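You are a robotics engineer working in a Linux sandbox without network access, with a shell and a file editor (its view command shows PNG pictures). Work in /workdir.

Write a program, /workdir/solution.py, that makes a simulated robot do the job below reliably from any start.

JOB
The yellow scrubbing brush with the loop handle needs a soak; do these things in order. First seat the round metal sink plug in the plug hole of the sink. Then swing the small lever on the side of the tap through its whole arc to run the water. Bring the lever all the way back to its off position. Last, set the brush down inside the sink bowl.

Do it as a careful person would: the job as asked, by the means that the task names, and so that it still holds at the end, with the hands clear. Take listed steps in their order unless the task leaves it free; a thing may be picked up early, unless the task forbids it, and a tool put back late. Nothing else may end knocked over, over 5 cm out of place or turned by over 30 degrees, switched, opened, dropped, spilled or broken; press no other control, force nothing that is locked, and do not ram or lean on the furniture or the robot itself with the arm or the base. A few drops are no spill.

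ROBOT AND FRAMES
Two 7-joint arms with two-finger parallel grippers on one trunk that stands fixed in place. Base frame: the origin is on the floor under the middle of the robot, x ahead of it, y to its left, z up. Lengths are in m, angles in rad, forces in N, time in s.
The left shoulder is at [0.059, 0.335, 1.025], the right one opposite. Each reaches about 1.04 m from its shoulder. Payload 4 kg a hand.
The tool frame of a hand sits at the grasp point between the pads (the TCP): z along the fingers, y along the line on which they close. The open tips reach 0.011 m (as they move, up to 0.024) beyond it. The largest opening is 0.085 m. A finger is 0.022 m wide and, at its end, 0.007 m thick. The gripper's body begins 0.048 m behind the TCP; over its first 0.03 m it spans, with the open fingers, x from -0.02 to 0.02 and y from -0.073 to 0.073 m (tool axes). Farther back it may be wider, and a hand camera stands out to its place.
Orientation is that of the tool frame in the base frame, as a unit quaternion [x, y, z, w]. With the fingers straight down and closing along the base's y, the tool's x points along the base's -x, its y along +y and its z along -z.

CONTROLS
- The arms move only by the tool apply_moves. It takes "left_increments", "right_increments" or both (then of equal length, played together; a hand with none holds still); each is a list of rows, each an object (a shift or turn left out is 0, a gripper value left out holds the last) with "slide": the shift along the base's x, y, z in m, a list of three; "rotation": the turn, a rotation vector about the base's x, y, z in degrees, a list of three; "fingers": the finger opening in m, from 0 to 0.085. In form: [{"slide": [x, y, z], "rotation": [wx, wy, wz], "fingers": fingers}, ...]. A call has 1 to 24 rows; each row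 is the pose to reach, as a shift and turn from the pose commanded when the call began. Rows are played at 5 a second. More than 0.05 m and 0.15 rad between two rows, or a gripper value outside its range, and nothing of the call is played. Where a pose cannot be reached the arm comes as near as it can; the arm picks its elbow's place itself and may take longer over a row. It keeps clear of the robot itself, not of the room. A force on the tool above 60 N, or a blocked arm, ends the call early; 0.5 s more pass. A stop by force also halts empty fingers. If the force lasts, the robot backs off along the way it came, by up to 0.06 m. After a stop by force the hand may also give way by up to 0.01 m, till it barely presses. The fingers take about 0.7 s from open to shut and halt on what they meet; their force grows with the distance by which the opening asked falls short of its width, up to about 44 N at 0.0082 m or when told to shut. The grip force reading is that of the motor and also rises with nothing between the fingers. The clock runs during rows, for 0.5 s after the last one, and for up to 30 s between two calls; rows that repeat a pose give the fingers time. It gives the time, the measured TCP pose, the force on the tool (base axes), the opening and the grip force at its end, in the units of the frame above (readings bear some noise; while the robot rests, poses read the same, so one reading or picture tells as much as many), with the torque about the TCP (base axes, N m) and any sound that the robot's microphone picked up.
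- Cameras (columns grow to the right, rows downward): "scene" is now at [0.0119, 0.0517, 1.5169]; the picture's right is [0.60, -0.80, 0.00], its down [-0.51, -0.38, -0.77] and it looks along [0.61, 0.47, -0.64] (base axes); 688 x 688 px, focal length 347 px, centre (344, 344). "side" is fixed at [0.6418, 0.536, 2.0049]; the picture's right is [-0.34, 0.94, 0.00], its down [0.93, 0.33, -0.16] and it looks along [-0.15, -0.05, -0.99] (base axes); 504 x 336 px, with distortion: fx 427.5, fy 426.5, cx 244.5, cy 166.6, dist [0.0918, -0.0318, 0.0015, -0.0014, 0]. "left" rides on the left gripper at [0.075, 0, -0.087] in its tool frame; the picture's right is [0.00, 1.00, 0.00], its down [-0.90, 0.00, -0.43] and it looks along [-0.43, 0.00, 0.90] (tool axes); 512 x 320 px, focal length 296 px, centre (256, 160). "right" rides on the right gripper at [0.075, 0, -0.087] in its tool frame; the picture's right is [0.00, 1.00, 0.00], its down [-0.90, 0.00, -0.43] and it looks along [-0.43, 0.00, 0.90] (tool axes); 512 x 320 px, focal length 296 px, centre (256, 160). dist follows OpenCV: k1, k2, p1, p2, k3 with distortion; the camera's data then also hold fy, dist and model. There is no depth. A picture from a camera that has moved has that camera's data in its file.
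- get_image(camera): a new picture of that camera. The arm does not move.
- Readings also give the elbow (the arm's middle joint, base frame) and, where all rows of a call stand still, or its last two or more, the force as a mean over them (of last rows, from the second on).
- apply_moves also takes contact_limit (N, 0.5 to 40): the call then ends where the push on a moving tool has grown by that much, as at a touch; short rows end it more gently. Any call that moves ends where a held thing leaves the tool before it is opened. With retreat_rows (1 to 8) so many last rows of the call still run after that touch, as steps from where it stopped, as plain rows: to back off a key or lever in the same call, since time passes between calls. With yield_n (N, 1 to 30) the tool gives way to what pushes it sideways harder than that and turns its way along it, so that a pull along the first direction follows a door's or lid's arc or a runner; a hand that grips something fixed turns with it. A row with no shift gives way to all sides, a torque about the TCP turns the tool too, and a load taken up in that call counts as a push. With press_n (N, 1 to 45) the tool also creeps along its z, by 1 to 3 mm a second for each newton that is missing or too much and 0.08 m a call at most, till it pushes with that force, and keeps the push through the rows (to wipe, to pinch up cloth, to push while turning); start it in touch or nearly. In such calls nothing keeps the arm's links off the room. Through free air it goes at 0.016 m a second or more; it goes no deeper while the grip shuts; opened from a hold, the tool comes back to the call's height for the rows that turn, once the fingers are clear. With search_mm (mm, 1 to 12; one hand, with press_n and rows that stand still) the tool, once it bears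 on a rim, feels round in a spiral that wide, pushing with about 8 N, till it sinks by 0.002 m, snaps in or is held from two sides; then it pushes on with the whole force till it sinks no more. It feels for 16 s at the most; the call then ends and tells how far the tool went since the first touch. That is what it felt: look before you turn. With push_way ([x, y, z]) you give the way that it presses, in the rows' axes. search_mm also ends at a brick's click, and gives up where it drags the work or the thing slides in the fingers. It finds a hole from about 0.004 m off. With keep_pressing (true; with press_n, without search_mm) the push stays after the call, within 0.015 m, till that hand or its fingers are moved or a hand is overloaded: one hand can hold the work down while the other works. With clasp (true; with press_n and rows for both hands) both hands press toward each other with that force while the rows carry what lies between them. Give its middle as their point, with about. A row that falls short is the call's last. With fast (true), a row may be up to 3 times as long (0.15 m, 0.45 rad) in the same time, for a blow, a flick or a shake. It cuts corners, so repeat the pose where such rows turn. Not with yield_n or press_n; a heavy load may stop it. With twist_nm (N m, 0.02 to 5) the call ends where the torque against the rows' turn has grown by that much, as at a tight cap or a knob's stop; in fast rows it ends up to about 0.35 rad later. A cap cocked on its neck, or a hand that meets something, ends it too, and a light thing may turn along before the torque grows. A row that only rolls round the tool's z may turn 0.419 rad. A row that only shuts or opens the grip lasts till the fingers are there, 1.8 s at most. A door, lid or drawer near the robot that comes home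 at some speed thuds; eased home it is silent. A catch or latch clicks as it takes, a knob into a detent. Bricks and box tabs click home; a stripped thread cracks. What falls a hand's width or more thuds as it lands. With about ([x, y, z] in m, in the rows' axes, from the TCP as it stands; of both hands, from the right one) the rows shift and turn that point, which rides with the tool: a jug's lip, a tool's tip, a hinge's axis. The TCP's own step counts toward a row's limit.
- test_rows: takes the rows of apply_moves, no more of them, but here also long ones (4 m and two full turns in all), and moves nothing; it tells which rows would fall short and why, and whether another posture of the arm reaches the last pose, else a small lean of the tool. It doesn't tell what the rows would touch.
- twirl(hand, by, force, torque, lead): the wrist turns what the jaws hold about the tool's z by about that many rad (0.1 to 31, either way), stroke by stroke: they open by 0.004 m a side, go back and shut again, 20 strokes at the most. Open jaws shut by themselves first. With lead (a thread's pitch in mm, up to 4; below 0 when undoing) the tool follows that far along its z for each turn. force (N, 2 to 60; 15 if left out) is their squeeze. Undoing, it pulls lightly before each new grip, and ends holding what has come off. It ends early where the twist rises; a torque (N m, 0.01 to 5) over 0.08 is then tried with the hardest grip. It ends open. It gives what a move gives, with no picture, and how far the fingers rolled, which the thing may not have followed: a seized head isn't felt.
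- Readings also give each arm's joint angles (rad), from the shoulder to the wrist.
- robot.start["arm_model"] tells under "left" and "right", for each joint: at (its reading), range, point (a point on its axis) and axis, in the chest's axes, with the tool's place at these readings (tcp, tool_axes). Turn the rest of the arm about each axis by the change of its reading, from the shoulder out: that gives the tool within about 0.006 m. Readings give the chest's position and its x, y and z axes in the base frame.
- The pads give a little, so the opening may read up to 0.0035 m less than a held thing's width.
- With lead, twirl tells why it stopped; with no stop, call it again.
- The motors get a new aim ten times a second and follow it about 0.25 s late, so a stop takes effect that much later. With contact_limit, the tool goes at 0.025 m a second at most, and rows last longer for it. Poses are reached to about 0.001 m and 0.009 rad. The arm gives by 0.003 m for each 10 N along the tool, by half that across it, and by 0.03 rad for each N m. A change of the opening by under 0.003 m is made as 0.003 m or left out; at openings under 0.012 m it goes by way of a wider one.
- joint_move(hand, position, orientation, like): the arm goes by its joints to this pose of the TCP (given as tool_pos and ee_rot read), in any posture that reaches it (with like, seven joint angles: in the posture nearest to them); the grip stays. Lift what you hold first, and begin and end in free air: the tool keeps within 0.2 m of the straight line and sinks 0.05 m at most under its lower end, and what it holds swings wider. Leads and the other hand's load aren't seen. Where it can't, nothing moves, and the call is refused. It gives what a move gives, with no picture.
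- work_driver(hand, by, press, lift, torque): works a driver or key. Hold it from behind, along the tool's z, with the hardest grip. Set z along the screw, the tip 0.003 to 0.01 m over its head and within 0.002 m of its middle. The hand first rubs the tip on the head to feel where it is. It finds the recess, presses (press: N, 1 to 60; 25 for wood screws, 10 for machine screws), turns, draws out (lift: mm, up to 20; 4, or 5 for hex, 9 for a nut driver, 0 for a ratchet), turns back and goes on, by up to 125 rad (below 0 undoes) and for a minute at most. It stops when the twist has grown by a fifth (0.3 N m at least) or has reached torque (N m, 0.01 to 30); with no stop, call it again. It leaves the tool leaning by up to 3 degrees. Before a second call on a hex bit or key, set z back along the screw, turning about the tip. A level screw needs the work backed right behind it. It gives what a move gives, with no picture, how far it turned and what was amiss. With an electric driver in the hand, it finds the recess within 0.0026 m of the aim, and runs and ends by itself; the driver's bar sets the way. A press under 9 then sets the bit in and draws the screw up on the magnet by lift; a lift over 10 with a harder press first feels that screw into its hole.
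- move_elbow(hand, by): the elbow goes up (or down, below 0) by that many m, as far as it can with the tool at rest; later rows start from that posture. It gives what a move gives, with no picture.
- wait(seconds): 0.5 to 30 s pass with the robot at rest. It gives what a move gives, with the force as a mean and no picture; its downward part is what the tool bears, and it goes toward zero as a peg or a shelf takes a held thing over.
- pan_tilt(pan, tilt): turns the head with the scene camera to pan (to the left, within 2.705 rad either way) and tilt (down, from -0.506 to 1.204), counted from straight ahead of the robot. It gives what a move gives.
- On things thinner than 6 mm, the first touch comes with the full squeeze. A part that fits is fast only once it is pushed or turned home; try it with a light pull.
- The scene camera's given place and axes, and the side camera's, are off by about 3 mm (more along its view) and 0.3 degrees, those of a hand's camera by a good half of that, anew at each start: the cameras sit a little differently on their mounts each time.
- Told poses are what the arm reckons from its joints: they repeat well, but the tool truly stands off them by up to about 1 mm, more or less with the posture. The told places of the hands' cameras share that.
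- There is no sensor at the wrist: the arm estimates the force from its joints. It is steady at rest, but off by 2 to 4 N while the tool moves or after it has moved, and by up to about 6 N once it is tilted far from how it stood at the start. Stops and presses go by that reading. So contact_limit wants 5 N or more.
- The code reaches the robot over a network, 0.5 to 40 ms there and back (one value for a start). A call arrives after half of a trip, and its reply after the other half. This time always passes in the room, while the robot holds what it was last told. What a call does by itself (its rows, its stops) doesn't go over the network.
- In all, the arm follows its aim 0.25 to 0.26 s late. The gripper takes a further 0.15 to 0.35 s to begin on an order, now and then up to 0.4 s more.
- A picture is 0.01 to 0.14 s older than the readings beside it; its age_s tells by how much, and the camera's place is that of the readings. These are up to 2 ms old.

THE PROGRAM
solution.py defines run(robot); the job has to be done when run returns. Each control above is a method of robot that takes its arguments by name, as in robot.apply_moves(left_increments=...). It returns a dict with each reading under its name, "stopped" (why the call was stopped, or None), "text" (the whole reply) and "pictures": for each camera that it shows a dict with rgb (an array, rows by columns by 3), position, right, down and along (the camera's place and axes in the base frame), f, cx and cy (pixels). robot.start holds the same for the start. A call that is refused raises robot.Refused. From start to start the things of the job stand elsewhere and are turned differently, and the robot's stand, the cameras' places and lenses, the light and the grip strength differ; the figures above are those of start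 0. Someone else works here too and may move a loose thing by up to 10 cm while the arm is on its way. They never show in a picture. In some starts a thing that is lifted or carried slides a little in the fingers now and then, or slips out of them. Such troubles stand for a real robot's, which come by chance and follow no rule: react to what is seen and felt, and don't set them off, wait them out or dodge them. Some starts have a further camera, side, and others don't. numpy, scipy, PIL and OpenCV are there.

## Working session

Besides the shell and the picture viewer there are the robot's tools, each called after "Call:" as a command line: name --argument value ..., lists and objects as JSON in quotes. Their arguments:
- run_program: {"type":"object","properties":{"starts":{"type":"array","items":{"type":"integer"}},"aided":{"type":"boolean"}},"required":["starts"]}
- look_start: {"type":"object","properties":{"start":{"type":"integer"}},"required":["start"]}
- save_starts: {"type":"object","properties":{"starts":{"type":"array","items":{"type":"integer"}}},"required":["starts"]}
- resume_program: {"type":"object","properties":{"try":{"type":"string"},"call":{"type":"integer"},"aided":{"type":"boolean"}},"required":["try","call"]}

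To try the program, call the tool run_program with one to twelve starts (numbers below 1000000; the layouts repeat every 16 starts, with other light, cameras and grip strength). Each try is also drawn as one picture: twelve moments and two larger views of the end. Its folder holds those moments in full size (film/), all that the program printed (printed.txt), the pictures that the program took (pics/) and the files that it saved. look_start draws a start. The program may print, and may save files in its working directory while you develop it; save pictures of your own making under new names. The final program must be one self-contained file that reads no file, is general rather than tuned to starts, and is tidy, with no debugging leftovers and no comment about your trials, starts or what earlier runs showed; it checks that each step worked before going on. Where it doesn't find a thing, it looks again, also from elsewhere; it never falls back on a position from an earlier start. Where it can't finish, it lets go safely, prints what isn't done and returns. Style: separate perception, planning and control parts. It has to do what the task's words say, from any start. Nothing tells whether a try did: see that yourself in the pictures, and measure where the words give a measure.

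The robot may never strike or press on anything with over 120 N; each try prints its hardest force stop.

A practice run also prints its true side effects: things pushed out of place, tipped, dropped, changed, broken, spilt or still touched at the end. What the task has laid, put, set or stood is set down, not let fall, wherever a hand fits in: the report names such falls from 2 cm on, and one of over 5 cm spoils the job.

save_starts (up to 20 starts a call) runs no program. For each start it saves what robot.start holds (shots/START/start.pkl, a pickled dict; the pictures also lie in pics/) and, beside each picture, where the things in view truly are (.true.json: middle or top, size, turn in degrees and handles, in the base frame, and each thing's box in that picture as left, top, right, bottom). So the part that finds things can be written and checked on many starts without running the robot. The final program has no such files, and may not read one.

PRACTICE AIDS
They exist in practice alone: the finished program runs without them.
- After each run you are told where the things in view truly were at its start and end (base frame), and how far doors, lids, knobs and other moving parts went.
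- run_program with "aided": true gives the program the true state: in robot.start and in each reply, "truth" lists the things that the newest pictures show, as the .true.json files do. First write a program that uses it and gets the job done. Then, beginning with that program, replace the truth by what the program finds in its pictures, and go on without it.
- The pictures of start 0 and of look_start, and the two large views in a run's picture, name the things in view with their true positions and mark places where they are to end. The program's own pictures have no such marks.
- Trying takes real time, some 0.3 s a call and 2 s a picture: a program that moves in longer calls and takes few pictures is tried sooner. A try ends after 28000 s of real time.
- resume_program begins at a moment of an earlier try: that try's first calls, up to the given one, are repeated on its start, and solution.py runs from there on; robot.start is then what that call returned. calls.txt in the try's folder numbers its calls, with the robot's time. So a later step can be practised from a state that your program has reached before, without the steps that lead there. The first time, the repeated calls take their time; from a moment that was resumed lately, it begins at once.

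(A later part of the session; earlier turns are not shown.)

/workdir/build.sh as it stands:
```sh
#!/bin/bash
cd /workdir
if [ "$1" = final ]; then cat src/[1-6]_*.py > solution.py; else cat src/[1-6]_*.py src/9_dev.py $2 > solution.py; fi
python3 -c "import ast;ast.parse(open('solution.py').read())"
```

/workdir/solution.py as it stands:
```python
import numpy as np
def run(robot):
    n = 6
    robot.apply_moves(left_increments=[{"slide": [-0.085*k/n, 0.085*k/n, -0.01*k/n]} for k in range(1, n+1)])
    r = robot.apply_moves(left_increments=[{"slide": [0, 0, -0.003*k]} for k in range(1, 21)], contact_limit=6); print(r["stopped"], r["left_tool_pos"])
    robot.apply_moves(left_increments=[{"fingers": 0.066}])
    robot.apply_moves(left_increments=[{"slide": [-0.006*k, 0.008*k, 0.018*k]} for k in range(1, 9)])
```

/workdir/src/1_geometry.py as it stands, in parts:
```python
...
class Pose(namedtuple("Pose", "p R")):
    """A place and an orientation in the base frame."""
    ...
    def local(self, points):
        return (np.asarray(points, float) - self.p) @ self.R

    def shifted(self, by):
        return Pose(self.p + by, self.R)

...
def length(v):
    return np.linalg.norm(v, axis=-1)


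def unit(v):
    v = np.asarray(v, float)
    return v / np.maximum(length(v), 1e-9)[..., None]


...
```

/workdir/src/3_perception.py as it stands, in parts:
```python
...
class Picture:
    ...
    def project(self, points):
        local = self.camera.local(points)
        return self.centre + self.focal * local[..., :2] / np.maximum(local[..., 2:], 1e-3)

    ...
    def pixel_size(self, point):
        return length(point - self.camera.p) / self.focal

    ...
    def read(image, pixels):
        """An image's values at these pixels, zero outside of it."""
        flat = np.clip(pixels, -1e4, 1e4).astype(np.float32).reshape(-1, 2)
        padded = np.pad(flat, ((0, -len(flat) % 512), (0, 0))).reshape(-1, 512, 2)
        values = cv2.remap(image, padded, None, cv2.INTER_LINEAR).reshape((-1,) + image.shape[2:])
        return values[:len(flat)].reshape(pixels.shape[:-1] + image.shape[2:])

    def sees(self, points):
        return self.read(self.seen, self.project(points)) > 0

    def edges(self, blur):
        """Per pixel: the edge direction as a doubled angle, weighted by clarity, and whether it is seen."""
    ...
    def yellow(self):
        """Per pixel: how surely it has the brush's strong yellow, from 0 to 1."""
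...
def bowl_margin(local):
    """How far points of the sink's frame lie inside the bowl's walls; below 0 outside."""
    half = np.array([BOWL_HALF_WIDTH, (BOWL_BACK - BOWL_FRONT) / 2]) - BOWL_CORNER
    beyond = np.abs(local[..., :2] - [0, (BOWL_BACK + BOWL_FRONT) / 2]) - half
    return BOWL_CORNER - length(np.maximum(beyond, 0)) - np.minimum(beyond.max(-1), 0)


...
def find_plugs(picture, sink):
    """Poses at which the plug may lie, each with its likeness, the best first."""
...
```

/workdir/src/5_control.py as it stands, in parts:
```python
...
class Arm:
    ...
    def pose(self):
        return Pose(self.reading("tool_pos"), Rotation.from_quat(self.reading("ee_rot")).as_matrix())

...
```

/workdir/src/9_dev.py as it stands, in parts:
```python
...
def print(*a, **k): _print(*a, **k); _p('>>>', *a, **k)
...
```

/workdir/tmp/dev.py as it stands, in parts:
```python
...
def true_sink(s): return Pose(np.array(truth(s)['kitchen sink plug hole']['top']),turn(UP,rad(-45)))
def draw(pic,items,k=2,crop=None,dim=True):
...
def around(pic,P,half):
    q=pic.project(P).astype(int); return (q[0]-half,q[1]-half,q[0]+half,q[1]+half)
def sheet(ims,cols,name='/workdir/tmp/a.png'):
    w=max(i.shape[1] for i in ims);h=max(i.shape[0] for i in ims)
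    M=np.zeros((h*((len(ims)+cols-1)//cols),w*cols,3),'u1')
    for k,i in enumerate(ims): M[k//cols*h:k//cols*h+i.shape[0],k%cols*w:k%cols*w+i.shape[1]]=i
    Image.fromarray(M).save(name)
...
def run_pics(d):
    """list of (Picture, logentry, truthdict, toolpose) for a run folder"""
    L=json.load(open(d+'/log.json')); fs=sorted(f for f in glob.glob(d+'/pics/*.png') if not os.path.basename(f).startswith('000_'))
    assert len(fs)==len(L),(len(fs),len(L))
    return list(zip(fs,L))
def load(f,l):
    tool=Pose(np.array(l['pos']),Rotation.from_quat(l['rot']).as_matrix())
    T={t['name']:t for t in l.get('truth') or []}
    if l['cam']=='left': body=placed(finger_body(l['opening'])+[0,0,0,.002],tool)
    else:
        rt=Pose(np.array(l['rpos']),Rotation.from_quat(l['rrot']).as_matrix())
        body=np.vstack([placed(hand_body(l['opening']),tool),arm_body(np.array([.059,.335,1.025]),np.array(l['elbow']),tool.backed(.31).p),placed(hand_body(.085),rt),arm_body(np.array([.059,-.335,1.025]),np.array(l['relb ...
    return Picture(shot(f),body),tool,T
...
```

```bash
cd /workdir && ./build.sh final && ls runs && cat tmp/t14.py && grep -h "find_plugs" runs/0{08,09,10,11}*/dev.txt | sed -E 's/ypr\[[^]]*\]//; s/yaw.*//' | awk '{print}' | cut -c1-150 | head -120
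```

```text
002_start0
003_start0
004_start0
005_start2
006_start0
007_start0
008_start1
008_start2
008_start3
008_start4
008_start5
008_start6
009_start10
009_start11
009_start12
009_start7
009_start8
009_start9
010_start13
010_start14
010_start15
011_start10
011_start3
011_start5
011_start6
011_start8
011_start9
012_start9
exec(open('/workdir/tmp/dev.py').read())
# false positive check for brush over all logged pictures
part=int(sys.argv[1]); out=[]; bad=[]
for d in sorted(glob.glob('/workdir/runs/0*_start*'))[part::2]:
    if not os.path.exists(d+'/log.json'): continue
    try: R=run_pics(d)
    except AssertionError: continue
    s=int(d.split('start')[1]); sink=true_sink(s).shifted([-.001,-.002,.002]); last=None
    for i,(f,l) in enumerate(R):
        T={t['name']:t for t in l.get('truth') or []}
        if 'scrubbing brush' in T: last=true_brush(T)
        if last is None or i>30: continue
        pic,tool,T=load(f,l)
        vis=pic.sees(last.at(BRUSH_CORNERS)).mean()
        if l['cam']=='left' and vis>.45 and 'scrubbing brush' in T: continue
        F=find_brushes(pic,sink)
        if not F: continue
        Q,m=F[0]; e=length(Q.at(BRUSH_MIDDLE)-last.at(BRUSH_MIDDLE)); ang=np.degrees(length(rotation_vector(Q.R@last.R.T)))
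        wrong=e>.025 or min(ang,abs(180-ang))>15
        if (wrong and m>.35) or (l['cam']=='scene' and m<.7):
            print(f[-29:-4],l['who'][:12],f'vis{vis:.2f} m{m:.2f} e{e:.3f} ang{ang:.0f}',np.degrees(row_of(Q)[4:]).round(),'WRONG' if wrong else '')
            if wrong and m>.45: bad.append(draw_brush(pic,Q)[:320,:512] if l['cam']=='left' else draw_brush(pic,Q)[150:470,100:612])
if bad: sheet(bad[:9],3,f'/workdir/tmp/fp{part}.png')
    find_plugs others [0.34, 0.34, 0.19, 0.19]    = find_plugs [0.4461, 0.2803, 0.909]  m=0.44 ERR [2.1, 3.3, -0.5] 
    find_plugs others [0.72, 0.2, 0.19, -0.24]    = find_plugs [0.4452, 0.2759, 0.909]  m=0.72 ERR [1.2, -1.1, -0.5] 
    find_plugs others [0.7, -0.01, -0.04, -0.52]    = find_plugs [0.4452, 0.2758, 0.909]  m=0.70 ERR [1.2, -1.2, -0.5] 
    find_plugs others [0.64, 0.13, 0.08, 0.07]    = find_plugs [0.4644, 0.3835, 0.9117]  m=0.64 ERR [-2.6, 1.5, 2.2] 
    find_plugs others [0.33, 0.33, 0.33, 0.11]    = find_plugs [0.468, 0.3828, 0.9117]  m=0.77 ERR [1.0, 0.8, 2.2] 
    find_plugs others [0.32, 0.32, 0.22, -0.1]    = find_plugs [0.4685, 0.3831, 0.9117]  m=0.77 ERR [1.5, 1.1, 2.2] 
    find_plugs others [0.42, 0.41, 0.26, 0.26]    = find_plugs [0.4979, 0.4736, 0.9084]  m=0.47 ERR [-3.1, -3.4, -1.1] 
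    find_plugs others [0.38, 0.38, 0.38, 0.38]    = find_plugs [0.5032, 0.4773, 0.9084]  m=0.72 ERR [2.2, 0.3, -1.1] 
    find_plugs others [0.4, 0.4, 0.21, 0.21]    = find_plugs [0.5034, 0.4768, 0.9084]  m=0.71 ERR [2.4, -0.2, -1.1] 
    find_plugs others [0.16, 0.16, 0.16, 0.16]    = find_plugs [0.4158, 0.6438, 0.7384]  m=0.87 ERR [0.8, -0.2, -1.1] 
    find_plugs others [0.28, 0.16, 0.15, 0.15]    = find_plugs [0.4165, 0.643, 0.7384]  m=0.70 ERR [1.5, -1.0, -1.1] 
    find_plugs others [0.28, 0.28, 0.28, 0.25]    = find_plugs [0.4169, 0.6431, 0.7384]  m=0.58 ERR [1.9, -0.9, -1.1] 
    find_plugs others [0.31, 0.29, 0.17, 0.16]    = find_plugs [0.5919, 0.3927, 0.9104]  m=0.50 ERR [-9.1, 7.7, 0.9] 
    find_plugs others [0.35, 0.29, 0.21, 0.21]    = find_plugs [0.6007, 0.3841, 0.9104]  m=0.77 ERR [-0.3, -0.9, 0.9] 
    find_plugs others [0.78, 0.27, 0.26, 0.23]    = find_plugs [0.6005, 0.3841, 0.9104]  m=0.78 ERR [-0.5, -0.9, 0.9] 
    find_plugs others [0.13, 0.1, 0.1, 0.08]    = find_plugs [0.6076, 0.4446, 0.9081]  m=0.54 ERR [5.6, -3.4, -1.4] 
    find_plugs others [0.21, 0.19, 0.19, 0.02]    = find_plugs [0.6081, 0.4474, 0.9081]  m=0.78 ERR [6.1, -0.6, -1.4] 
    find_plugs others [0.81, 0.81, 0.17, 0.08]    = find_plugs [0.6082, 0.4473, 0.9081]  m=0.81 ERR [6.2, -0.7, -1.4] 
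    find_plugs others [0.55, 0.22, 0.22, 0.19]    = find_plugs [0.4868, 0.4048, 0.9065]  m=0.55 ERR [-2.2, -5.2, -3.0] 
    find_plugs others [0.38, 0.25, 0.23, 0.16]    = find_plugs [0.4932, 0.4101, 0.9065]  m=0.72 ERR [4.2, 0.1, -3.0] 
    find_plugs others [0.77, 0.33, 0.12, -0.17]    = find_plugs [0.4932, 0.4101, 0.9065]  m=0.77 ERR [4.2, 0.1, -3.0] 
    find_plugs others [0.38, 0.36, 0.35, 0.35]    = find_plugs [0.5633, 0.4051, 0.9113]  m=0.62 ERR [3.3, -0.9, 1.8] 
    find_plugs others [0.41, 0.41, 0.41, 0.41]    = find_plugs [0.5596, 0.4049, 0.9113]  m=0.61 ERR [-0.4, -1.1, 1.8] 
    find_plugs others [0.39, 0.38, 0.38, 0.38]    = find_plugs [0.5589, 0.4052, 0.9113]  m=0.63 ERR [-1.1, -0.8, 1.8] 
    find_plugs others [0.43, 0.36, 0.36, 0.25]    = find_plugs [0.5078, 0.4974, 0.9113]  m=0.43 ERR [0.8, 6.4, -1.2] 
    find_plugs others [0.35, 0.34, 0.34, 0.32]    = find_plugs [0.5062, 0.4912, 0.9113]  m=0.52 ERR [-0.8, 0.2, -1.2] 
    find_plugs others [0.43, 0.28, 0.28, 0.28]    = find_plugs [0.5064, 0.491, 0.9113]  m=0.43 ERR [-0.6, -0.0, -1.2] 
    find_plugs others [0.38, 0.38, 0.38, 0.36]    = find_plugs [0.5182, 0.3038, 0.9102]  m=0.64 ERR [0.2, -1.2, 0.7] 
    find_plugs others [0.7, 0.37, -0.07, -0.74]    = find_plugs [0.5177, 0.3062, 0.9102]  m=0.70 ERR [-0.3, 1.2, 0.7] 
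    find_plugs others [0.71, 0.71, 0.33, 0.33]    = find_plugs [0.5178, 0.3061, 0.9102]  m=0.71 ERR [-0.2, 1.1, 0.7] 
    find_plugs others [0.57, 0.57, 0.3, 0.25]    = find_plugs [0.4761, 0.4397, 0.9102]  m=0.57 ERR [2.1, -1.3, -2.3] 
    find_plugs others [0.33, 0.33, 0.31, 0.31]    = find_plugs [0.4733, 0.4427, 0.9102]  m=0.59 ERR [-0.7, 1.7, -2.3] 
    find_plugs others [0.39, 0.28, 0.25, 0.25]    = find_plugs [0.4734, 0.4426, 0.9102]  m=0.51 ERR [-0.6, 1.6, -2.3] 
    find_plugs others [0.42, 0.42, 0.39, 0.39]    = find_plugs [0.4352, 0.3256, 0.9105]  m=0.58 ERR [2.2, -6.4, 1.0] 
    find_plugs others [0.68, 0.39, 0.39, 0.39]    = find_plugs [0.433, 0.3321, 0.9105]  m=0.68 ERR [-0.0, 0.1, 1.0] 
    find_plugs others [0.68, 0.68, 0.68, 0.35]    = find_plugs [0.433, 0.3322, 0.9105]  m=0.68 ERR [-0.0, 0.2, 1.0] 
    find_plugs others [0.34, 0.34, 0.24, 0.23]    = find_plugs [0.4199, 0.4198, 0.9105]  m=0.58 ERR [1.9, -2.2, -2.0] 
    find_plugs others [0.33, 0.31, 0.3, 0.3]    = find_plugs [0.4196, 0.4213, 0.9105]  m=0.63 ERR [1.6, -0.7, -2.0] 
    find_plugs others [0.21, 0.2, 0.2, 0.2]    = find_plugs [0.4203, 0.4206, 0.9105]  m=0.56 ERR [2.3, -1.4, -2.0] 
    find_plugs others [0.66, 0.41, 0.41, 0.41]    = find_plugs [0.5126, 0.3716, 0.9103]  m=0.66 ERR [-2.4, -3.4, 0.8] 
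    find_plugs others [0.38, 0.38, 0.38, 0.38]    = find_plugs [0.5182, 0.3749, 0.9103]  m=0.66 ERR [3.2, -0.1, 0.8] 
    find_plugs others [0.71, 0.71, -0.14, -0.15]    = find_plugs [0.5181, 0.3748, 0.9103]  m=0.71 ERR [3.1, -0.2, 0.8] 
    find_plugs others [0.57, 0.57, 0.31, 0.25]    = find_plugs [0.4815, 0.4754, 0.9103]  m=0.57 ERR [6.5, 0.4, -2.2] 
    find_plugs others [0.34, 0.34, 0.3, 0.28]    = find_plugs [0.4794, 0.4754, 0.9103]  m=0.67 ERR [4.4, 0.4, -2.2] 
    find_plugs others [0.4, 0.39, 0.39, 0.39]    = find_plugs [0.48, 0.4754, 0.9103]  m=0.57 ERR [5.0, 0.4, -2.2] 
    find_plugs others [0.66, 0.36, 0.34, 0.32]    = find_plugs [0.6988, 0.4621, 0.9087]  m=0.66 ERR [-0.2, 5.1, -0.8] 
    find_plugs others [0.35, 0.33, 0.33, 0.32]    = find_plugs [0.6996, 0.4573, 0.9087]  m=0.72 ERR [0.6, 0.3, -0.8] 
    find_plugs others [0.41, 0.41, 0.33, 0.33]    = find_plugs [0.6992, 0.4576, 0.9087]  m=0.71 ERR [0.2, 0.6, -0.8] 
    find_plugs others [0.62, 0.62, 0.62, 0.62]    = find_plugs [0.5846, 0.5073, 0.9087]  m=0.62 ERR [-2.4, 2.3, -0.8] 
    find_plugs others [0.43, 0.43, 0.43, 0.43]    = find_plugs [0.5871, 0.5056, 0.9087]  m=0.69 ERR [0.1, 0.6, -0.8] 
    find_plugs others [0.65, 0.65, 0.38, 0.38]    = find_plugs [0.5875, 0.5059, 0.9087]  m=0.65 ERR [0.5, 0.9, -0.8] 
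    find_plugs others [0.64, 0.39, 0.39, 0.37]    = find_plugs [0.5468, 0.3817, 0.9101]  m=0.64 ERR [-3.2, 2.7, 0.6] 
    find_plugs others [0.39, 0.38, 0.34, 0.34]    = find_plugs [0.5478, 0.3799, 0.9101]  m=0.58 ERR [-2.2, 0.9, 0.6] 
    find_plugs others [0.54, 0.54, 0.54, 0.21]    = find_plugs [0.5486, 0.3794, 0.9101]  m=0.54 ERR [-1.4, 0.4, 0.6] 
    find_plugs others [0.71, 0.71, 0.3, 0.3]    = find_plugs [0.5151, 0.4477, 0.9101]  m=0.71 ERR [-0.9, -0.3, 0.6] 
    find_plugs others [0.4, 0.4, 0.4, 0.4]    = find_plugs [0.514, 0.449, 0.9101]  m=0.68 ERR [-2.0, 1.0, 0.6] 
    find_plugs others [0.61, 0.61, 0.25, 0.22]    = find_plugs [0.5145, 0.4486, 0.9101]  m=0.61 ERR [-1.5, 0.6, 0.6] 
    find_plugs others [0.44, 0.44, 0.44, 0.4]    = find_plugs [0.4906, 0.2943, 0.9146]  m=0.59 ERR [-10.4, 4.3, 5.1] 
    find_plugs others [0.34, 0.25, 0.09, 0.09]    = find_plugs [0.4988, 0.2893, 0.9146]  m=0.71 ERR [-2.2, -0.7, 5.1] 
    find_plugs others [0.43, 0.34, 0.34, 0.34]    = find_plugs [0.4989, 0.2895, 0.9146]  m=0.69 ERR [-2.1, -0.5, 5.1] 
    find_plugs others [0.47, 0.47, 0.47, 0.4]    = find_plugs [0.5462, 0.4507, 0.9093]  m=0.58 ERR [6.2, 2.7, -0.2] 
    find_plugs others [0.37, 0.36, 0.36, 0.35]    = find_plugs [0.5381, 0.4512, 0.9093]  m=0.69 ERR [-1.9, 3.2, -0.2] 
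    find_plugs others [0.67, 0.67, 0.2, 0.2]    = find_plugs [0.5389, 0.4508, 0.9093]  m=0.67 ERR [-1.1, 2.8, -0.2] 
    find_plugs others [0.44, 0.44, 0.44, 0.44]    = find_plugs [0.6428, 0.4494, 0.9075]  m=0.52 ERR [4.8, 5.4, -2.0] 
    find_plugs others [0.39, 0.38, 0.36, 0.36]    = find_plugs [0.6386, 0.4406, 0.9075]  m=0.73 ERR [0.6, -3.4, -2.0] 
    find_plugs others [0.34, 0.34, 0.34, 0.33]    = find_plugs [0.6385, 0.4404, 0.9075]  m=0.70 ERR [0.5, -3.6, -2.0] 
    find_plugs others [0.62, 0.38, 0.36, 0.35]    = find_plugs [0.5633, 0.4051, 0.9114]  m=0.62 ERR [3.3, -0.9, 1.9] 
    find_plugs others [0.38, 0.38, 0.36, 0.32]    = find_plugs [0.5591, 0.405, 0.9114]  m=0.60 ERR [-0.9, -1.0, 1.9] 
    find_plugs others [0.63, 0.63, 0.28, 0.26]    = find_plugs [0.5593, 0.4049, 0.9114]  m=0.63 ERR [-0.7, -1.1, 1.9] 
    find_plugs others [0.54, 0.54, 0.32, 0.32]    = find_plugs [0.5058, 0.4431, 0.9114]  m=0.55 ERR [1.8, -1.9, -0.1] 
    find_plugs others [0.35, 0.3, 0.3, 0.29]    = find_plugs [0.5034, 0.444, 0.9114]  m=0.63 ERR [-0.6, -1.0, -0.1] 
    find_plugs others [0.59, 0.59, 0.58, 0.25]    = find_plugs [0.5033, 0.4438, 0.9114]  m=0.59 ERR [-0.7, -1.2, -0.1] 
    find_plugs others [0.59, 0.46, 0.46, 0.41]    = find_plugs [0.4963, 0.4723, 0.9102]  m=0.59 ERR [-4.7, -4.7, 0.7] 
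    find_plugs others [0.36, 0.36, 0.34, 0.29]    = find_plugs [0.5026, 0.4777, 0.9102]  m=0.62 ERR [1.6, 0.7, 0.7] 
    find_plugs others [0.62, 0.41, 0.41, 0.22]    = find_plugs [0.502, 0.4775, 0.9102]  m=0.62 ERR [1.0, 0.5, 0.7] 
    find_plugs others [0.56, 0.55, 0.55, 0.33]    = find_plugs [0.4577, 0.4777, 0.9102]  m=0.56 ERR [4.7, -1.3, -1.3] 
    find_plugs others [0.6, 0.29, 0.29, 0.29]    = find_plugs [0.4537, 0.4793, 0.9102]  m=0.60 ERR [0.7, 0.3, -1.3] 
    find_plugs others [0.38, 0.29, 0.29, 0.23]    = find_plugs [0.4544, 0.4792, 0.9102]  m=0.52 ERR [1.4, 0.2, -1.3] 
    find_plugs others [0.4, 0.39, 0.39, 0.38]    = find_plugs [0.6048, 0.4431, 0.9104]  m=0.64 ERR [2.8, -4.9, 0.9] 
    find_plugs others [0.39, 0.39, 0.39, 0.32]    = find_plugs [0.607, 0.448, 0.9104]  m=0.67 ERR [5.0, -0.0, 0.9] 
    find_plugs others [0.69, 0.69, 0.25, 0.25]    = find_plugs [0.6064, 0.448, 0.9104]  m=0.69 ERR [4.4, -0.0, 0.9] 
    find_plugs others [0.25, 0.25, 0.24, 0.19]    = find_plugs [0.595, 0.7052, 0.7404]  m=0.26 ERR [82.0, 204.2, -172.1] 
    find_plugs others [0.37, 0.34, 0.34, 0.3]    = find_plugs [0.6037, 0.7142, 0.7404]  m=0.38 ERR [90.7, 213.2, -172.1] 
    find_plugs others [0.3, 0.3, 0.28, 0.18]    = find_plugs [0.41, 0.5255, 0.7404]  m=0.30 ERR [-103.0, 24.5, -172.1] 
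    find_plugs others [0.24, 0.24, 0.24, 0.23]    = find_plugs [0.3477, 0.9698, 0.7404]  m=0.26 ERR [-165.3, 468.8, -172.1] 
    find_plugs others [0.31, 0.3, 0.3, 0.3]    = find_plugs [0.5532, 0.6808, 0.7404]  m=0.33 ERR [40.2, 179.8, -172.1] 
    find_plugs others [0.37, 0.34, 0.3, 0.29]    = find_plugs [0.6038, 0.7133, 0.7404]  m=0.37 ERR [90.8, 212.3, -172.1] 
    find_plugs others [0.24, 0.22, 0.22, 0.22]    = find_plugs [0.6027, 0.7143, 0.7404]  m=0.27 ERR [89.7, 213.3, -172.1] 
    find_plugs others [0.32, 0.32, 0.31, 0.27]    = find_plugs [0.6037, 0.7147, 0.7404]  m=0.38 ERR [90.7, 213.7, -172.1] 
    find_plugs others [0.28, 0.28, 0.28, 0.26]    = find_plugs [0.3478, 0.9679, 0.7404]  m=0.28 ERR [-165.2, 466.9, -172.1] 
    find_plugs others [0.39, 0.39, 0.28, 0.28]    = find_plugs [0.579, 0.7081, 0.7404]  m=0.40 ERR [66.0, 207.1, -172.1] 
    find_plugs others [0.36, 0.36, 0.36, 0.36]    = find_plugs [0.5977, 0.717, 0.7404]  m=0.36 ERR [84.7, 216.0, -172.1] 
    find_plugs others [0.61, 0.61, 0.61, 0.61]    = find_plugs [0.3878, 0.7689, 0.7404]  m=0.61 ERR [-125.2, 267.9, -172.1] 
    find_plugs others [0.33, 0.33, 0.27, 0.26]    = find_plugs [0.5934, 0.7199, 0.7404]  m=0.33 ERR [80.4, 218.9, -172.1] 
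    find_plugs others [0.32, 0.32, 0.22, 0.19]    = find_plugs [0.4098, 0.5261, 0.7404]  m=0.34 ERR [-103.2, 25.1, -172.1] 
    find_plugs others [0.22, 0.22, 0.22, 0.2]    = find_plugs [0.3574, 0.5902, 0.7404]  m=0.24 ERR [-155.6, 89.2, -172.1] 
    find_plugs others [0.27, 0.26, 0.26, 0.25]    = find_plugs [0.6052, 0.7161, 0.7404]  m=0.34 ERR [92.2, 215.1, -172.1] 
    find_plugs others [0.66, 0.42, 0.42, 0.39]    = find_plugs [0.4852, 0.4039, 0.9089]  m=0.66 ERR [-3.8, -6.1, -0.6] 
    find_plugs others [0.39, 0.33, 0.32, 0.29]    = find_plugs [0.4916, 0.4107, 0.9089]  m=0.65 ERR [2.6, 0.7, -0.6] 
    find_plugs others [0.34, 0.23, 0.23, 0.19]    = find_plugs [0.4911, 0.4113, 0.9089]  m=0.64 ERR [2.1, 1.3, -0.6] 
    find_plugs others [0.53, 0.29, 0.29, 0.29]    = find_plugs [0.4504, 0.4073, 0.9089]  m=0.53 ERR [3.4, -0.7, -2.6] 
    find_plugs others [0.29, 0.26, 0.26, 0.26]    = find_plugs [0.4497, 0.4089, 0.9089]  m=0.59 ERR [2.7, 0.9, -2.6] 
    find_plugs others [0.4, 0.31, 0.3, 0.3]    = find_plugs [0.4493, 0.4089, 0.9089]  m=0.61 ERR [2.3, 0.9, -2.6] 
    find_plugs others [0.66, 0.36, 0.34, 0.32]    = find_plugs [0.6978, 0.4615, 0.9096]  m=0.66 ERR [-1.2, 4.5, 0.1] 
    find_plugs others [0.36, 0.33, 0.33, 0.33]    = find_plugs [0.6989, 0.4576, 0.9096]  m=0.72 ERR [-0.1, 0.6, 0.1] 
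    find_plugs others [0.38, 0.37, 0.33, 0.33]    = find_plugs [0.6999, 0.4573, 0.9096]  m=0.70 ERR [0.9, 0.3, 0.1] 
    find_plugs others [0.25, 0.25, 0.22, 0.22]    = find_plugs [0.5995, 0.717, 0.7396]  m=0.31 ERR [37.5, 188.0, -172.9] 
    find_plugs others [0.28, 0.28, 0.25, 0.21]    = find_plugs [0.599, 0.7158, 0.7396]  m=0.34 ERR [37.0, 186.8, -172.9] 
    find_plugs others [0.34, 0.22, 0.22, 0.22]    = find_plugs [0.5992, 0.7133, 0.7396]  m=0.34 ERR [37.2, 184.3, -172.9] 
    find_plugs others [0.25, 0.24, 0.24, 0.24]    = find_plugs [0.6013, 0.7142, 0.7396]  m=0.32 ERR [39.3, 185.2, -172.9] 
    find_plugs others [0.27, 0.25, 0.24, 0.22]    = find_plugs [0.5975, 0.7131, 0.7396]  m=0.34 ERR [35.5, 184.1, -172.9] 
    find_plugs others [0.37, 0.37, 0.26, 0.24]    = find_plugs [0.3434, 0.9666, 0.7396]  m=0.37 ERR [-218.6, 437.6, -172.9] 
    find_plugs others [0.33, 0.32, 0.31, 0.31]    = find_plugs [0.4632, 0.857, 0.7396]  m=0.33 ERR [-98.8, 328.0, -172.9] 
    find_plugs others [0.37, 0.37, 0.37, 0.37]    = find_plugs [0.6, 0.7089, 0.7396]  m=0.37 ERR [38.0, 179.9, -172.9] 
    find_plugs others [0.39, 0.29, 0.29, 0.27]    = find_plugs [0.6011, 0.714, 0.7396]  m=0.39 ERR [39.1, 185.0, -172.9] 
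    find_plugs others [0.26, 0.23, 0.2, 0.2]    = find_plugs [0.6002, 0.71, 0.7396]  m=0.27 ERR [38.2, 181.0, -172.9] 
    find_plugs others [0.34, 0.34, 0.34, 0.34]    = find_plugs [0.5993, 0.7112, 0.7396]  m=0.37 ERR [37.3, 182.2, -172.9] 
    find_plugs others [0.27, 0.26, 0.24, 0.18]    = find_plugs [0.3435, 0.9662, 0.7396]  m=0.27 ERR [-218.5, 437.2, -172.9] 
    find_plugs others [0.29, 0.29, 0.27, 0.27]    = find_plugs [0.5664, 0.6868, 0.7396]  m=0.32 ERR [4.4, 157.8, -172.9] 
    find_plugs others [0.38, 0.38, 0.36, 0.36]    = find_plugs [0.5467, 0.3817, 0.9101]  m=0.64 ERR [-3.3, 2.7, 0.6] 
```

```bash
cd /workdir && cat > tmp/t15.py <<'EOF'
exec(open('/workdir/tmp/dev.py').read())
# collect plug candidates over all logged pictures
part=int(sys.argv[1]); out=[]
for d in sorted(glob.glob('/workdir/runs/0*_start*'))[part::2]:
    if not os.path.exists(d+'/log.json'): continue
    try: R=run_pics(d)
    except AssertionError: continue
    s=int(d.split('start')[1]); sink=true_sink(s).shifted([-.001,-.002,.0]); last=None
    for i,(f,l) in enumerate(R):
        T={t['name']:t for t in l.get('truth') or []}
        if 'plug' in T: last=np.array(T['plug']['centre'])-.0135*UP
        if last is None or i>45: continue
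        if length(last-sink.p)<.02: break
        if l['opening']<.03 and l['cam']=='left': continue
        pic,tool,T=load(f,l)
        F=find_plugs(pic,sink); keep=[]
        for Q,m in F:
            if all(length(Q.p-k[0].p)>.004 for k in keep) and m>.2: keep.append((Q,m))
        out.append(dict(f=f,l=l,s=s,true=last,fits=[(Q.p,m) for Q,m in keep],vis=pic.sees(last+PLUG_RIM.points).mean()))
pickle.dump(out,open(f'/workdir/tmp/plug{part}.pkl','wb')); print(len(out))
EOF
(python3 tmp/t15.py 0 & python3 tmp/t15.py 1; wait)
```

```text
100
117
```

```bash
cd /workdir && cat > tmp/t16.py <<'EOF'
exec(open('/workdir/tmp/dev.py').read())
D=pickle.load(open('tmp/plug0.pkl','rb'))+pickle.load(open('tmp/plug1.pkl','rb'))
rows=[]
def point_match(picture,outline,pose,blur):
    P=pose.at(outline.points); Tn=outline.tangents@pose.R.T
    px=picture.project(P); dx,dy=unit(picture.project(P+1e-3*Tn)-px).T
    a,b,seen=picture.read(picture.edges(blur),px).T
    return a*(dy*dy-dx*dx)-2*b*dx*dy, seen
ims=[];bad=[]
for e in D:
    pic,tool,T=load(e['f'],e['l']); sink=true_sink(e['s'])
    for p,m in e['fits']:
        err=length(p-e['true']); pose=Pose(p,np.eye(3))
        ok=err<(.012 if e['l']['cam']=='left' else .02)
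        if not ok and err<.045: continue
        if ok and m<max(mm_ for pp,mm_ in e['fits'] if length(pp-e['true'])<.02): continue
        v,sn=point_match(pic,PLUG_OUTLINE,pose,1)
        rim,mid,knob=v[:48],v[48:72],v[72:]
        loc=sink.local(p)
        rows.append((e['l']['cam'],ok,m,rim.mean(),mid.mean(),knob.mean(),np.sort(rim.reshape(8,6).mean(1))[:4].mean(),sn.mean(),bowl_margin(loc),loc[2],pic.pixel_size(p)*1000,e['f'][14:]))
        im=draw(pic,[(PLUG_OUTLINE,pose,(255,0,0))],k=200*pic.pixel_size(p)/.12,crop=around(pic,p,int(.06/pic.pixel_size(p))))[:200,:200].copy()
        cv2.putText(im,f'{m:.2f}',(2,14),0,.5,(255,255,0),1)
        if e['l']['cam']=='left': (ims if ok else bad).append((m,im))
for cam in ('left','scene'):
  for ok in (True,False):
    R=sorted([r for r in rows if r[0]==cam and r[1]==ok],key=lambda r:r[2] if ok else -r[2])
    print(cam,ok,len(R))
    for r in R[:14]: print('  ',np.round(r[2:-1],2),r[-1])
ims.sort(key=lambda x:x[0]); bad.sort(key=lambda x:-x[0])
sheet([i for _,i in ims[:12]+bad[:12]],6)
EOF
python3 tmp/t16.py
```

```text
left True 152
   [ 0.22  0.44  0.32  0.37  0.22  0.87 -0.12  0.17  0.48] 008_start2/pics/017_left.png
   [ 0.29  0.49  0.32  0.44  0.26  0.84 -0.09  0.17  0.49] 011_start10/pics/035_left.png
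   [ 0.29  0.41  0.36  0.47  0.15  0.83 -0.08  0.17  0.48] 011_start3/pics/035_left.png
   [ 0.31  0.37  0.35  0.23  0.11  0.85 -0.05  0.17  0.48] 009_start7/pics/035_left.png
   [ 0.31  0.17  0.25  0.    0.    0.4  -0.11  0.17  1.14] 008_start2/pics/009_left.png
   [ 0.32  0.54  0.31  0.64  0.37  0.83 -0.17  0.17  0.48] 009_start9/pics/017_left.png
   [ 0.32  0.55  0.37  0.57  0.32  0.84 -0.11  0.17  0.48] 011_start3/pics/017_left.png
   [ 0.33  0.17  0.35 -0.01  0.02  0.43 -0.14  0.17  1.23] 009_start7/pics/009_left.png
   [ 0.34  0.39  0.38  0.29  0.14  0.84 -0.07  0.17  0.48] 009_start12/pics/035_left.png
   [ 0.34  0.42  0.44  0.21  0.24  0.84 -0.09  0.17  0.47] 011_start6/pics/035_left.png
   [ 0.34  0.44  0.42  0.47  0.28  0.81 -0.1   0.17  0.47] 008_start6/pics/017_left.png
   [ 0.34  0.55  0.31  0.63  0.41  0.82 -0.17  0.17  0.48] 011_start9/pics/017_left.png
   [ 0.35  0.4   0.53  0.51  0.29  0.84 -0.1   0.17  0.47] 011_start6/pics/017_left.png
   [ 0.35  0.53  0.21  0.5   0.27  0.89 -0.22  0.17  0.49] 010_start13/pics/017_left.png
left False 735
   [0.61 0.68 0.67 0.33 0.5  1.   0.15 0.   2.24] 011_start5/pics/060_left.png
   [ 0.44  0.33  0.25 -0.07  0.04  0.54 -0.29  0.17  1.03] 010_start13/pics/014_left.png
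   [ 0.43  0.28  0.31  0.02  0.08  0.54 -0.41  0.17  1.31] 008_start4/pics/014_left.png
   [ 0.43  0.34  0.11  0.02 -0.01  0.48  0.04  0.    1.47] 009_start8/pics/029_left.png
   [ 0.43  0.24  0.26  0.18 -0.04  0.54 -0.3   0.17  2.29] 010_start13/pics/009_left.png
   [ 0.41  0.24  0.23  0.21  0.02  0.57 -0.41  0.17  1.25] 009_start8/pics/014_left.png
   [ 0.41  0.33  0.24  0.28  0.09  0.72 -0.43  0.17  1.82] 009_start10/pics/011_left.png
   [ 0.41  0.3   0.15  0.01  0.01  0.45 -0.33  0.17  1.24] 008_start3/pics/014_left.png
   [ 0.41  0.29  0.16  0.01  0.02  0.46 -0.33  0.17  1.24] 011_start3/pics/014_left.png
   [0.4  0.31 0.21 0.27 0.02 0.68 0.04 0.   1.63] 009_start9/pics/029_left.png
   [ 0.4   0.29  0.17  0.    0.    0.37 -0.34  0.17  1.39] 011_start6/pics/032_left.png
   [ 0.4   0.49  0.26  0.14  0.23  0.91 -0.47  0.17  1.78] 009_start8/pics/029_left.png
   [ 0.4   0.15  0.28  0.26  0.    0.5  -0.33  0.17  1.37] 009_start7/pics/032_left.png
   [ 0.4   0.25  0.24  0.28 -0.    0.64  0.04  0.    2.05] 011_start5/pics/052_left.png
scene True 22
   [ 0.46  0.62  0.47 -0.    0.28  1.   -0.21  0.17  2.64] 008_start1/pics/004_scene.png
   [ 0.52  0.67  0.48  0.16  0.43  1.   -0.18  0.17  3.45] 010_start15/pics/004_scene.png
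   [ 0.58  0.72  0.6   0.11  0.48  1.   -0.16  0.17  3.03] 009_start12/pics/004_scene.png
   [ 0.58  0.77  0.45  0.21  0.63  1.   -0.11  0.17  2.89] 010_start14/pics/004_scene.png
   [ 0.58  0.74  0.5   0.24  0.56  1.   -0.11  0.17  3.27] 008_start3/pics/004_scene.png
   [ 0.59  0.75  0.5   0.23  0.57  1.   -0.11  0.17  3.27] 011_start3/pics/004_scene.png
   [ 0.59  0.83  0.35  0.23  0.63  1.   -0.19  0.17  2.9 ] 008_start4/pics/004_scene.png
   [ 0.59  0.83  0.46  0.05  0.6   1.   -0.21  0.17  2.49] 010_start13/pics/004_scene.png
   [ 0.62  0.81  0.45  0.3   0.66  1.   -0.16  0.17  2.7 ] 009_start10/pics/004_scene.png
   [ 0.62  0.81  0.45  0.31  0.65  1.   -0.16  0.17  2.7 ] 011_start10/pics/004_scene.png
   [ 0.64  0.83  0.5   0.31  0.65  1.   -0.16  0.17  2.69] 011_start9/pics/004_scene.png
   [ 0.64  0.85  0.46  0.27  0.67  1.   -0.21  0.17  2.42] 009_start11/pics/004_scene.png
   [ 0.64  0.85  0.49  0.23  0.7   1.   -0.16  0.17  2.75] 011_start5/pics/004_scene.png
   [ 0.64  0.85  0.49  0.23  0.7   1.   -0.16  0.17  2.75] 008_start5/pics/004_scene.png
scene False 149
   [ 0.47  0.31  0.34  0.18  0.06  0.59 -0.1   0.17  4.56] 008_start3/pics/004_scene.png
   [0.47 0.37 0.26 0.21 0.01 0.65 0.03 0.   3.96] 010_start14/pics/004_scene.png
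   [ 0.46  0.3   0.35  0.19  0.06  0.59 -0.09  0.17  4.55] 011_start3/pics/004_scene.png
   [ 0.45  0.31  0.31  0.17 -0.04  0.62  0.04  0.    4.39] 010_start15/pics/004_scene.png
   [ 0.44  0.32  0.27  0.17 -0.02  0.62  0.03  0.    3.78] 010_start13/pics/004_scene.png
   [ 0.43  0.29  0.22  0.14 -0.01  0.55  0.05  0.    3.5 ] 007_start0/pics/004_scene.png
   [ 0.42  0.3   0.26  0.19 -0.02  0.63  0.04  0.    3.67] 008_start6/pics/004_scene.png
   [ 0.42  0.52  0.37  0.21  0.23  1.   -0.39  0.17  3.7 ] 009_start12/pics/004_scene.png
   [ 0.42  0.42  0.3   0.32  0.09  0.86 -0.52  0.17  4.8 ] 009_start12/pics/004_scene.png
   [ 0.42  0.3   0.25  0.19 -0.02  0.63  0.04  0.    3.67] 011_start6/pics/004_scene.png
   [ 0.41  0.52  0.39  0.13  0.22  1.   -0.34  0.17  3.56] 008_start3/pics/004_scene.png
   [ 0.41  0.54  0.35  0.11  0.25  1.   -0.3   0.17  3.53] 008_start3/pics/004_scene.png
   [ 0.41  0.52  0.37  0.16  0.21  1.   -0.34  0.17  3.35] 010_start15/pics/004_scene.png
   [ 0.41  0.38  0.28  0.19  0.06  0.76  0.03 -0.    3.7 ] 009_start7/pics/004_scene.png
```

View /workdir/tmp/a.png

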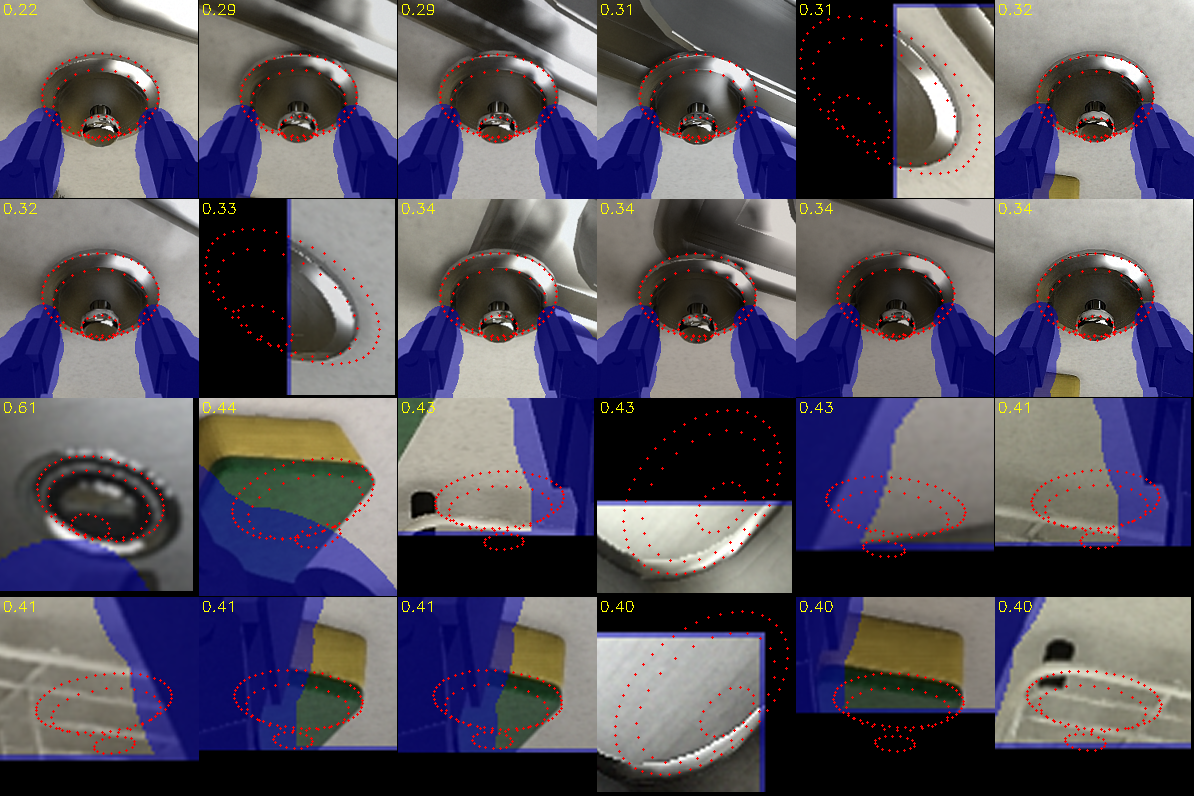

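```bash
cd /workdir && cat > tmp/t17.py <<'EOF'
exec(open('/workdir/tmp/dev.py').read())
D=pickle.load(open('tmp/plug0.pkl','rb'))+pickle.load(open('tmp/plug1.pkl','rb'))
def point_match(picture,outline,pose,blur):
    P=pose.at(outline.points); Tn=outline.tangents@pose.R.T
    px=picture.project(P); dx,dy=unit(picture.project(P+1e-3*Tn)-px).T
    a,b,seen=picture.read(picture.edges(blur),px).T
    return seen*(a*(dy*dy-dx*dx)-2*b*dx*dy), seen
rows=[]
for e in D:
    pic,tool,T=load(e['f'],e['l']); sink=true_sink(e['s'])
    for p,m in e['fits']:
        err=length(p-e['true']); pose=Pose(p,np.eye(3))
        ok=err<(.012 if e['l']['cam']=='left' else .02)
        if not ok and err<.045: continue
        if ok and m<max(mm_ for pp,mm_ in e['fits'] if length(pp-e['true'])<.02): continue
        if ok and (e['l']['who'].startswith(('still','measure'))): continue
        v,sn=point_match(pic,PLUG_OUTLINE,pose,1)
        rim=v[:48]; sec=np.sort(rim.reshape(8,6).mean(1))
        yl=pic.read(pic.yellow(), pic.project(pose.at(0.8 * PLUG_RIM.points))).mean()
        rows.append((e['l']['cam'],ok,sec[:4].mean()*.5+.5*v.mean()-yl,m,sec[:4].mean(),sec[:6].mean(),v.mean(),sn.mean(),pic.pixel_size(p)*1000,e['f'][14:]+' '+e['l']['who'][:20]))
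for cam in ('left','scene'):
  for ok in (True,False):
    R=sorted([r for r in rows if r[0]==cam and r[1]==ok],key=lambda r:r[2] if ok else -r[2])
    print(cam,ok,len(R))
    for r in R[:12]: print('  ',np.round(r[2:-1],2),r[-1])
EOF
python3 tmp/t17.py
```

```text
left True 87
   [ 0.06  0.43 -0.1  -0.    0.21  0.48  0.85] 009_start10/pics/027_left.png try_view<search<pick
   [0.12 0.56 0.01 0.26 0.39 0.61 1.07] 011_start3/pics/027_left.png search<pick_up<seat_
   [ 0.12  0.57 -0.02  0.16  0.29  0.48  0.97] 009_start7/pics/027_left.png try_view<search<pick
   [0.13 0.52 0.04 0.2  0.36 0.61 1.07] 011_start6/pics/027_left.png search<pick_up<seat_
   [0.15 0.44 0.08 0.28 0.4  0.76 0.8 ] 009_start10/pics/024_left.png put_plug<seat_plug
   [0.17 0.56 0.13 0.32 0.36 0.57 0.84] 009_start9/pics/024_left.png put_plug<seat_plug
   [0.18 0.57 0.01 0.23 0.36 0.63 0.99] 009_start11/pics/027_left.png try_view<search<pick
   [0.19 0.71 0.03 0.24 0.36 0.5  1.05] 009_start9/pics/027_left.png try_view<search<pick
   [0.21 0.58 0.2  0.35 0.32 0.45 0.98] 009_start12/pics/027_left.png try_view<search<pick
   [0.21 0.59 0.11 0.27 0.35 0.57 0.85] 011_start9/pics/024_left.png put_plug<seat_plug
   [0.22 0.56 0.27 0.45 0.47 0.67 1.08] 011_start10/pics/027_left.png search<pick_up<seat_
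   [0.22 0.62 0.16 0.36 0.31 0.49 0.94] 009_start8/pics/027_left.png try_view<search<pick
left False 735
   [0.56 0.61 0.5  0.59 0.61 1.   2.24] 011_start5/pics/060_left.png search<pick_up<seat_
   [0.34 0.38 0.3  0.37 0.38 1.   1.66] 008_start5/pics/011_left.png approach<pick_up<try
   [0.3  0.37 0.24 0.34 0.37 1.   1.21] 011_start8/pics/054_left.png approach<pick_up<sea
   [0.3  0.4  0.23 0.4  0.36 0.91 1.78] 009_start8/pics/029_left.png approach<pick_up<sea
   [0.29 0.35 0.23 0.32 0.35 1.   1.67] 011_start10/pics/011_left.png approach<pick_up<sea
   [0.28 0.38 0.18 0.34 0.38 1.   1.64] 009_start9/pics/011_left.png approach<pick_up<sea
   [0.28 0.31 0.26 0.34 0.32 1.   2.16] 010_start15/pics/006_left.png measure_sink<survey
   [0.27 0.32 0.23 0.36 0.32 1.   1.51] 011_start8/pics/011_left.png approach<pick_up<sea
   [0.27 0.37 0.17 0.31 0.37 1.   1.74] 011_start9/pics/011_left.png approach<pick_up<sea
   [0.27 0.39 0.17 0.34 0.37 0.96 1.69] 007_start0/pics/011_left.png approach<pick_up<try
   [0.27 0.36 0.17 0.31 0.36 1.   1.57] 009_start10/pics/011_left.png approach<pick_up<sea
   [0.27 0.36 0.17 0.3  0.36 1.   1.62] 008_start4/pics/011_left.png approach<pick_up<try
scene True 22
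   [0.37 0.46 0.28 0.49 0.47 1.   2.64] 008_start1/pics/004_scene.png survey<_run_code
   [0.48 0.52 0.43 0.57 0.52 1.   3.45] 010_start15/pics/004_scene.png survey<_run_code
   [0.53 0.58 0.48 0.63 0.58 1.   3.03] 009_start12/pics/004_scene.png survey<_run_code
   [0.57 0.58 0.56 0.67 0.58 1.   3.27] 008_start3/pics/004_scene.png survey<_run_code
   [0.58 0.59 0.57 0.68 0.59 1.   3.27] 011_start3/pics/004_scene.png survey<_run_code
   [0.59 0.59 0.6  0.74 0.59 1.   2.49] 010_start13/pics/004_scene.png survey<_run_code
   [0.61 0.58 0.63 0.71 0.58 1.   2.89] 010_start14/pics/004_scene.png survey<_run_code
   [0.61 0.59 0.63 0.75 0.59 1.   2.9 ] 008_start4/pics/004_scene.png survey<_run_code
   [0.63 0.62 0.65 0.75 0.62 1.   2.7 ] 011_start10/pics/004_scene.png survey<_run_code
   [0.64 0.62 0.66 0.75 0.62 1.   2.7 ] 009_start10/pics/004_scene.png survey<_run_code
   [0.64 0.64 0.65 0.76 0.65 1.   2.69] 011_start9/pics/004_scene.png survey<_run_code
   [0.64 0.66 0.62 0.73 0.66 1.   2.55] 011_start6/pics/004_scene.png survey<_run_code
scene False 149
   [0.33 0.41 0.25 0.43 0.41 1.   3.53] 008_start3/pics/004_scene.png survey<_run_code
   [0.32 0.42 0.23 0.4  0.42 1.   3.7 ] 009_start12/pics/004_scene.png survey<_run_code
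   [0.32 0.38 0.26 0.41 0.38 1.   3.04] 010_start14/pics/004_scene.png survey<_run_code
   [0.32 0.41 0.22 0.41 0.41 1.   3.56] 008_start3/pics/004_scene.png survey<_run_code
   [0.31 0.41 0.22 0.4  0.41 1.   3.56] 011_start3/pics/004_scene.png survey<_run_code
   [0.31 0.4  0.22 0.38 0.4  1.   3.08] 010_start14/pics/004_scene.png survey<_run_code
   [0.31 0.41 0.21 0.39 0.41 1.   3.35] 010_start15/pics/004_scene.png survey<_run_code
   [0.31 0.39 0.23 0.39 0.39 1.   3.53] 011_start3/pics/004_scene.png survey<_run_code
   [0.31 0.4  0.21 0.38 0.4  1.   2.75] 007_start0/pics/004_scene.png survey<_run_code
   [0.31 0.39 0.22 0.38 0.39 1.   2.87] 010_start13/pics/004_scene.png survey<_run_code
   [0.31 0.39 0.22 0.38 0.39 1.   3.3 ] 010_start15/pics/004_scene.png survey<_run_code
   [0.3  0.38 0.24 0.39 0.39 1.   3.64] 009_start12/pics/004_scene.png survey<_run_code
```

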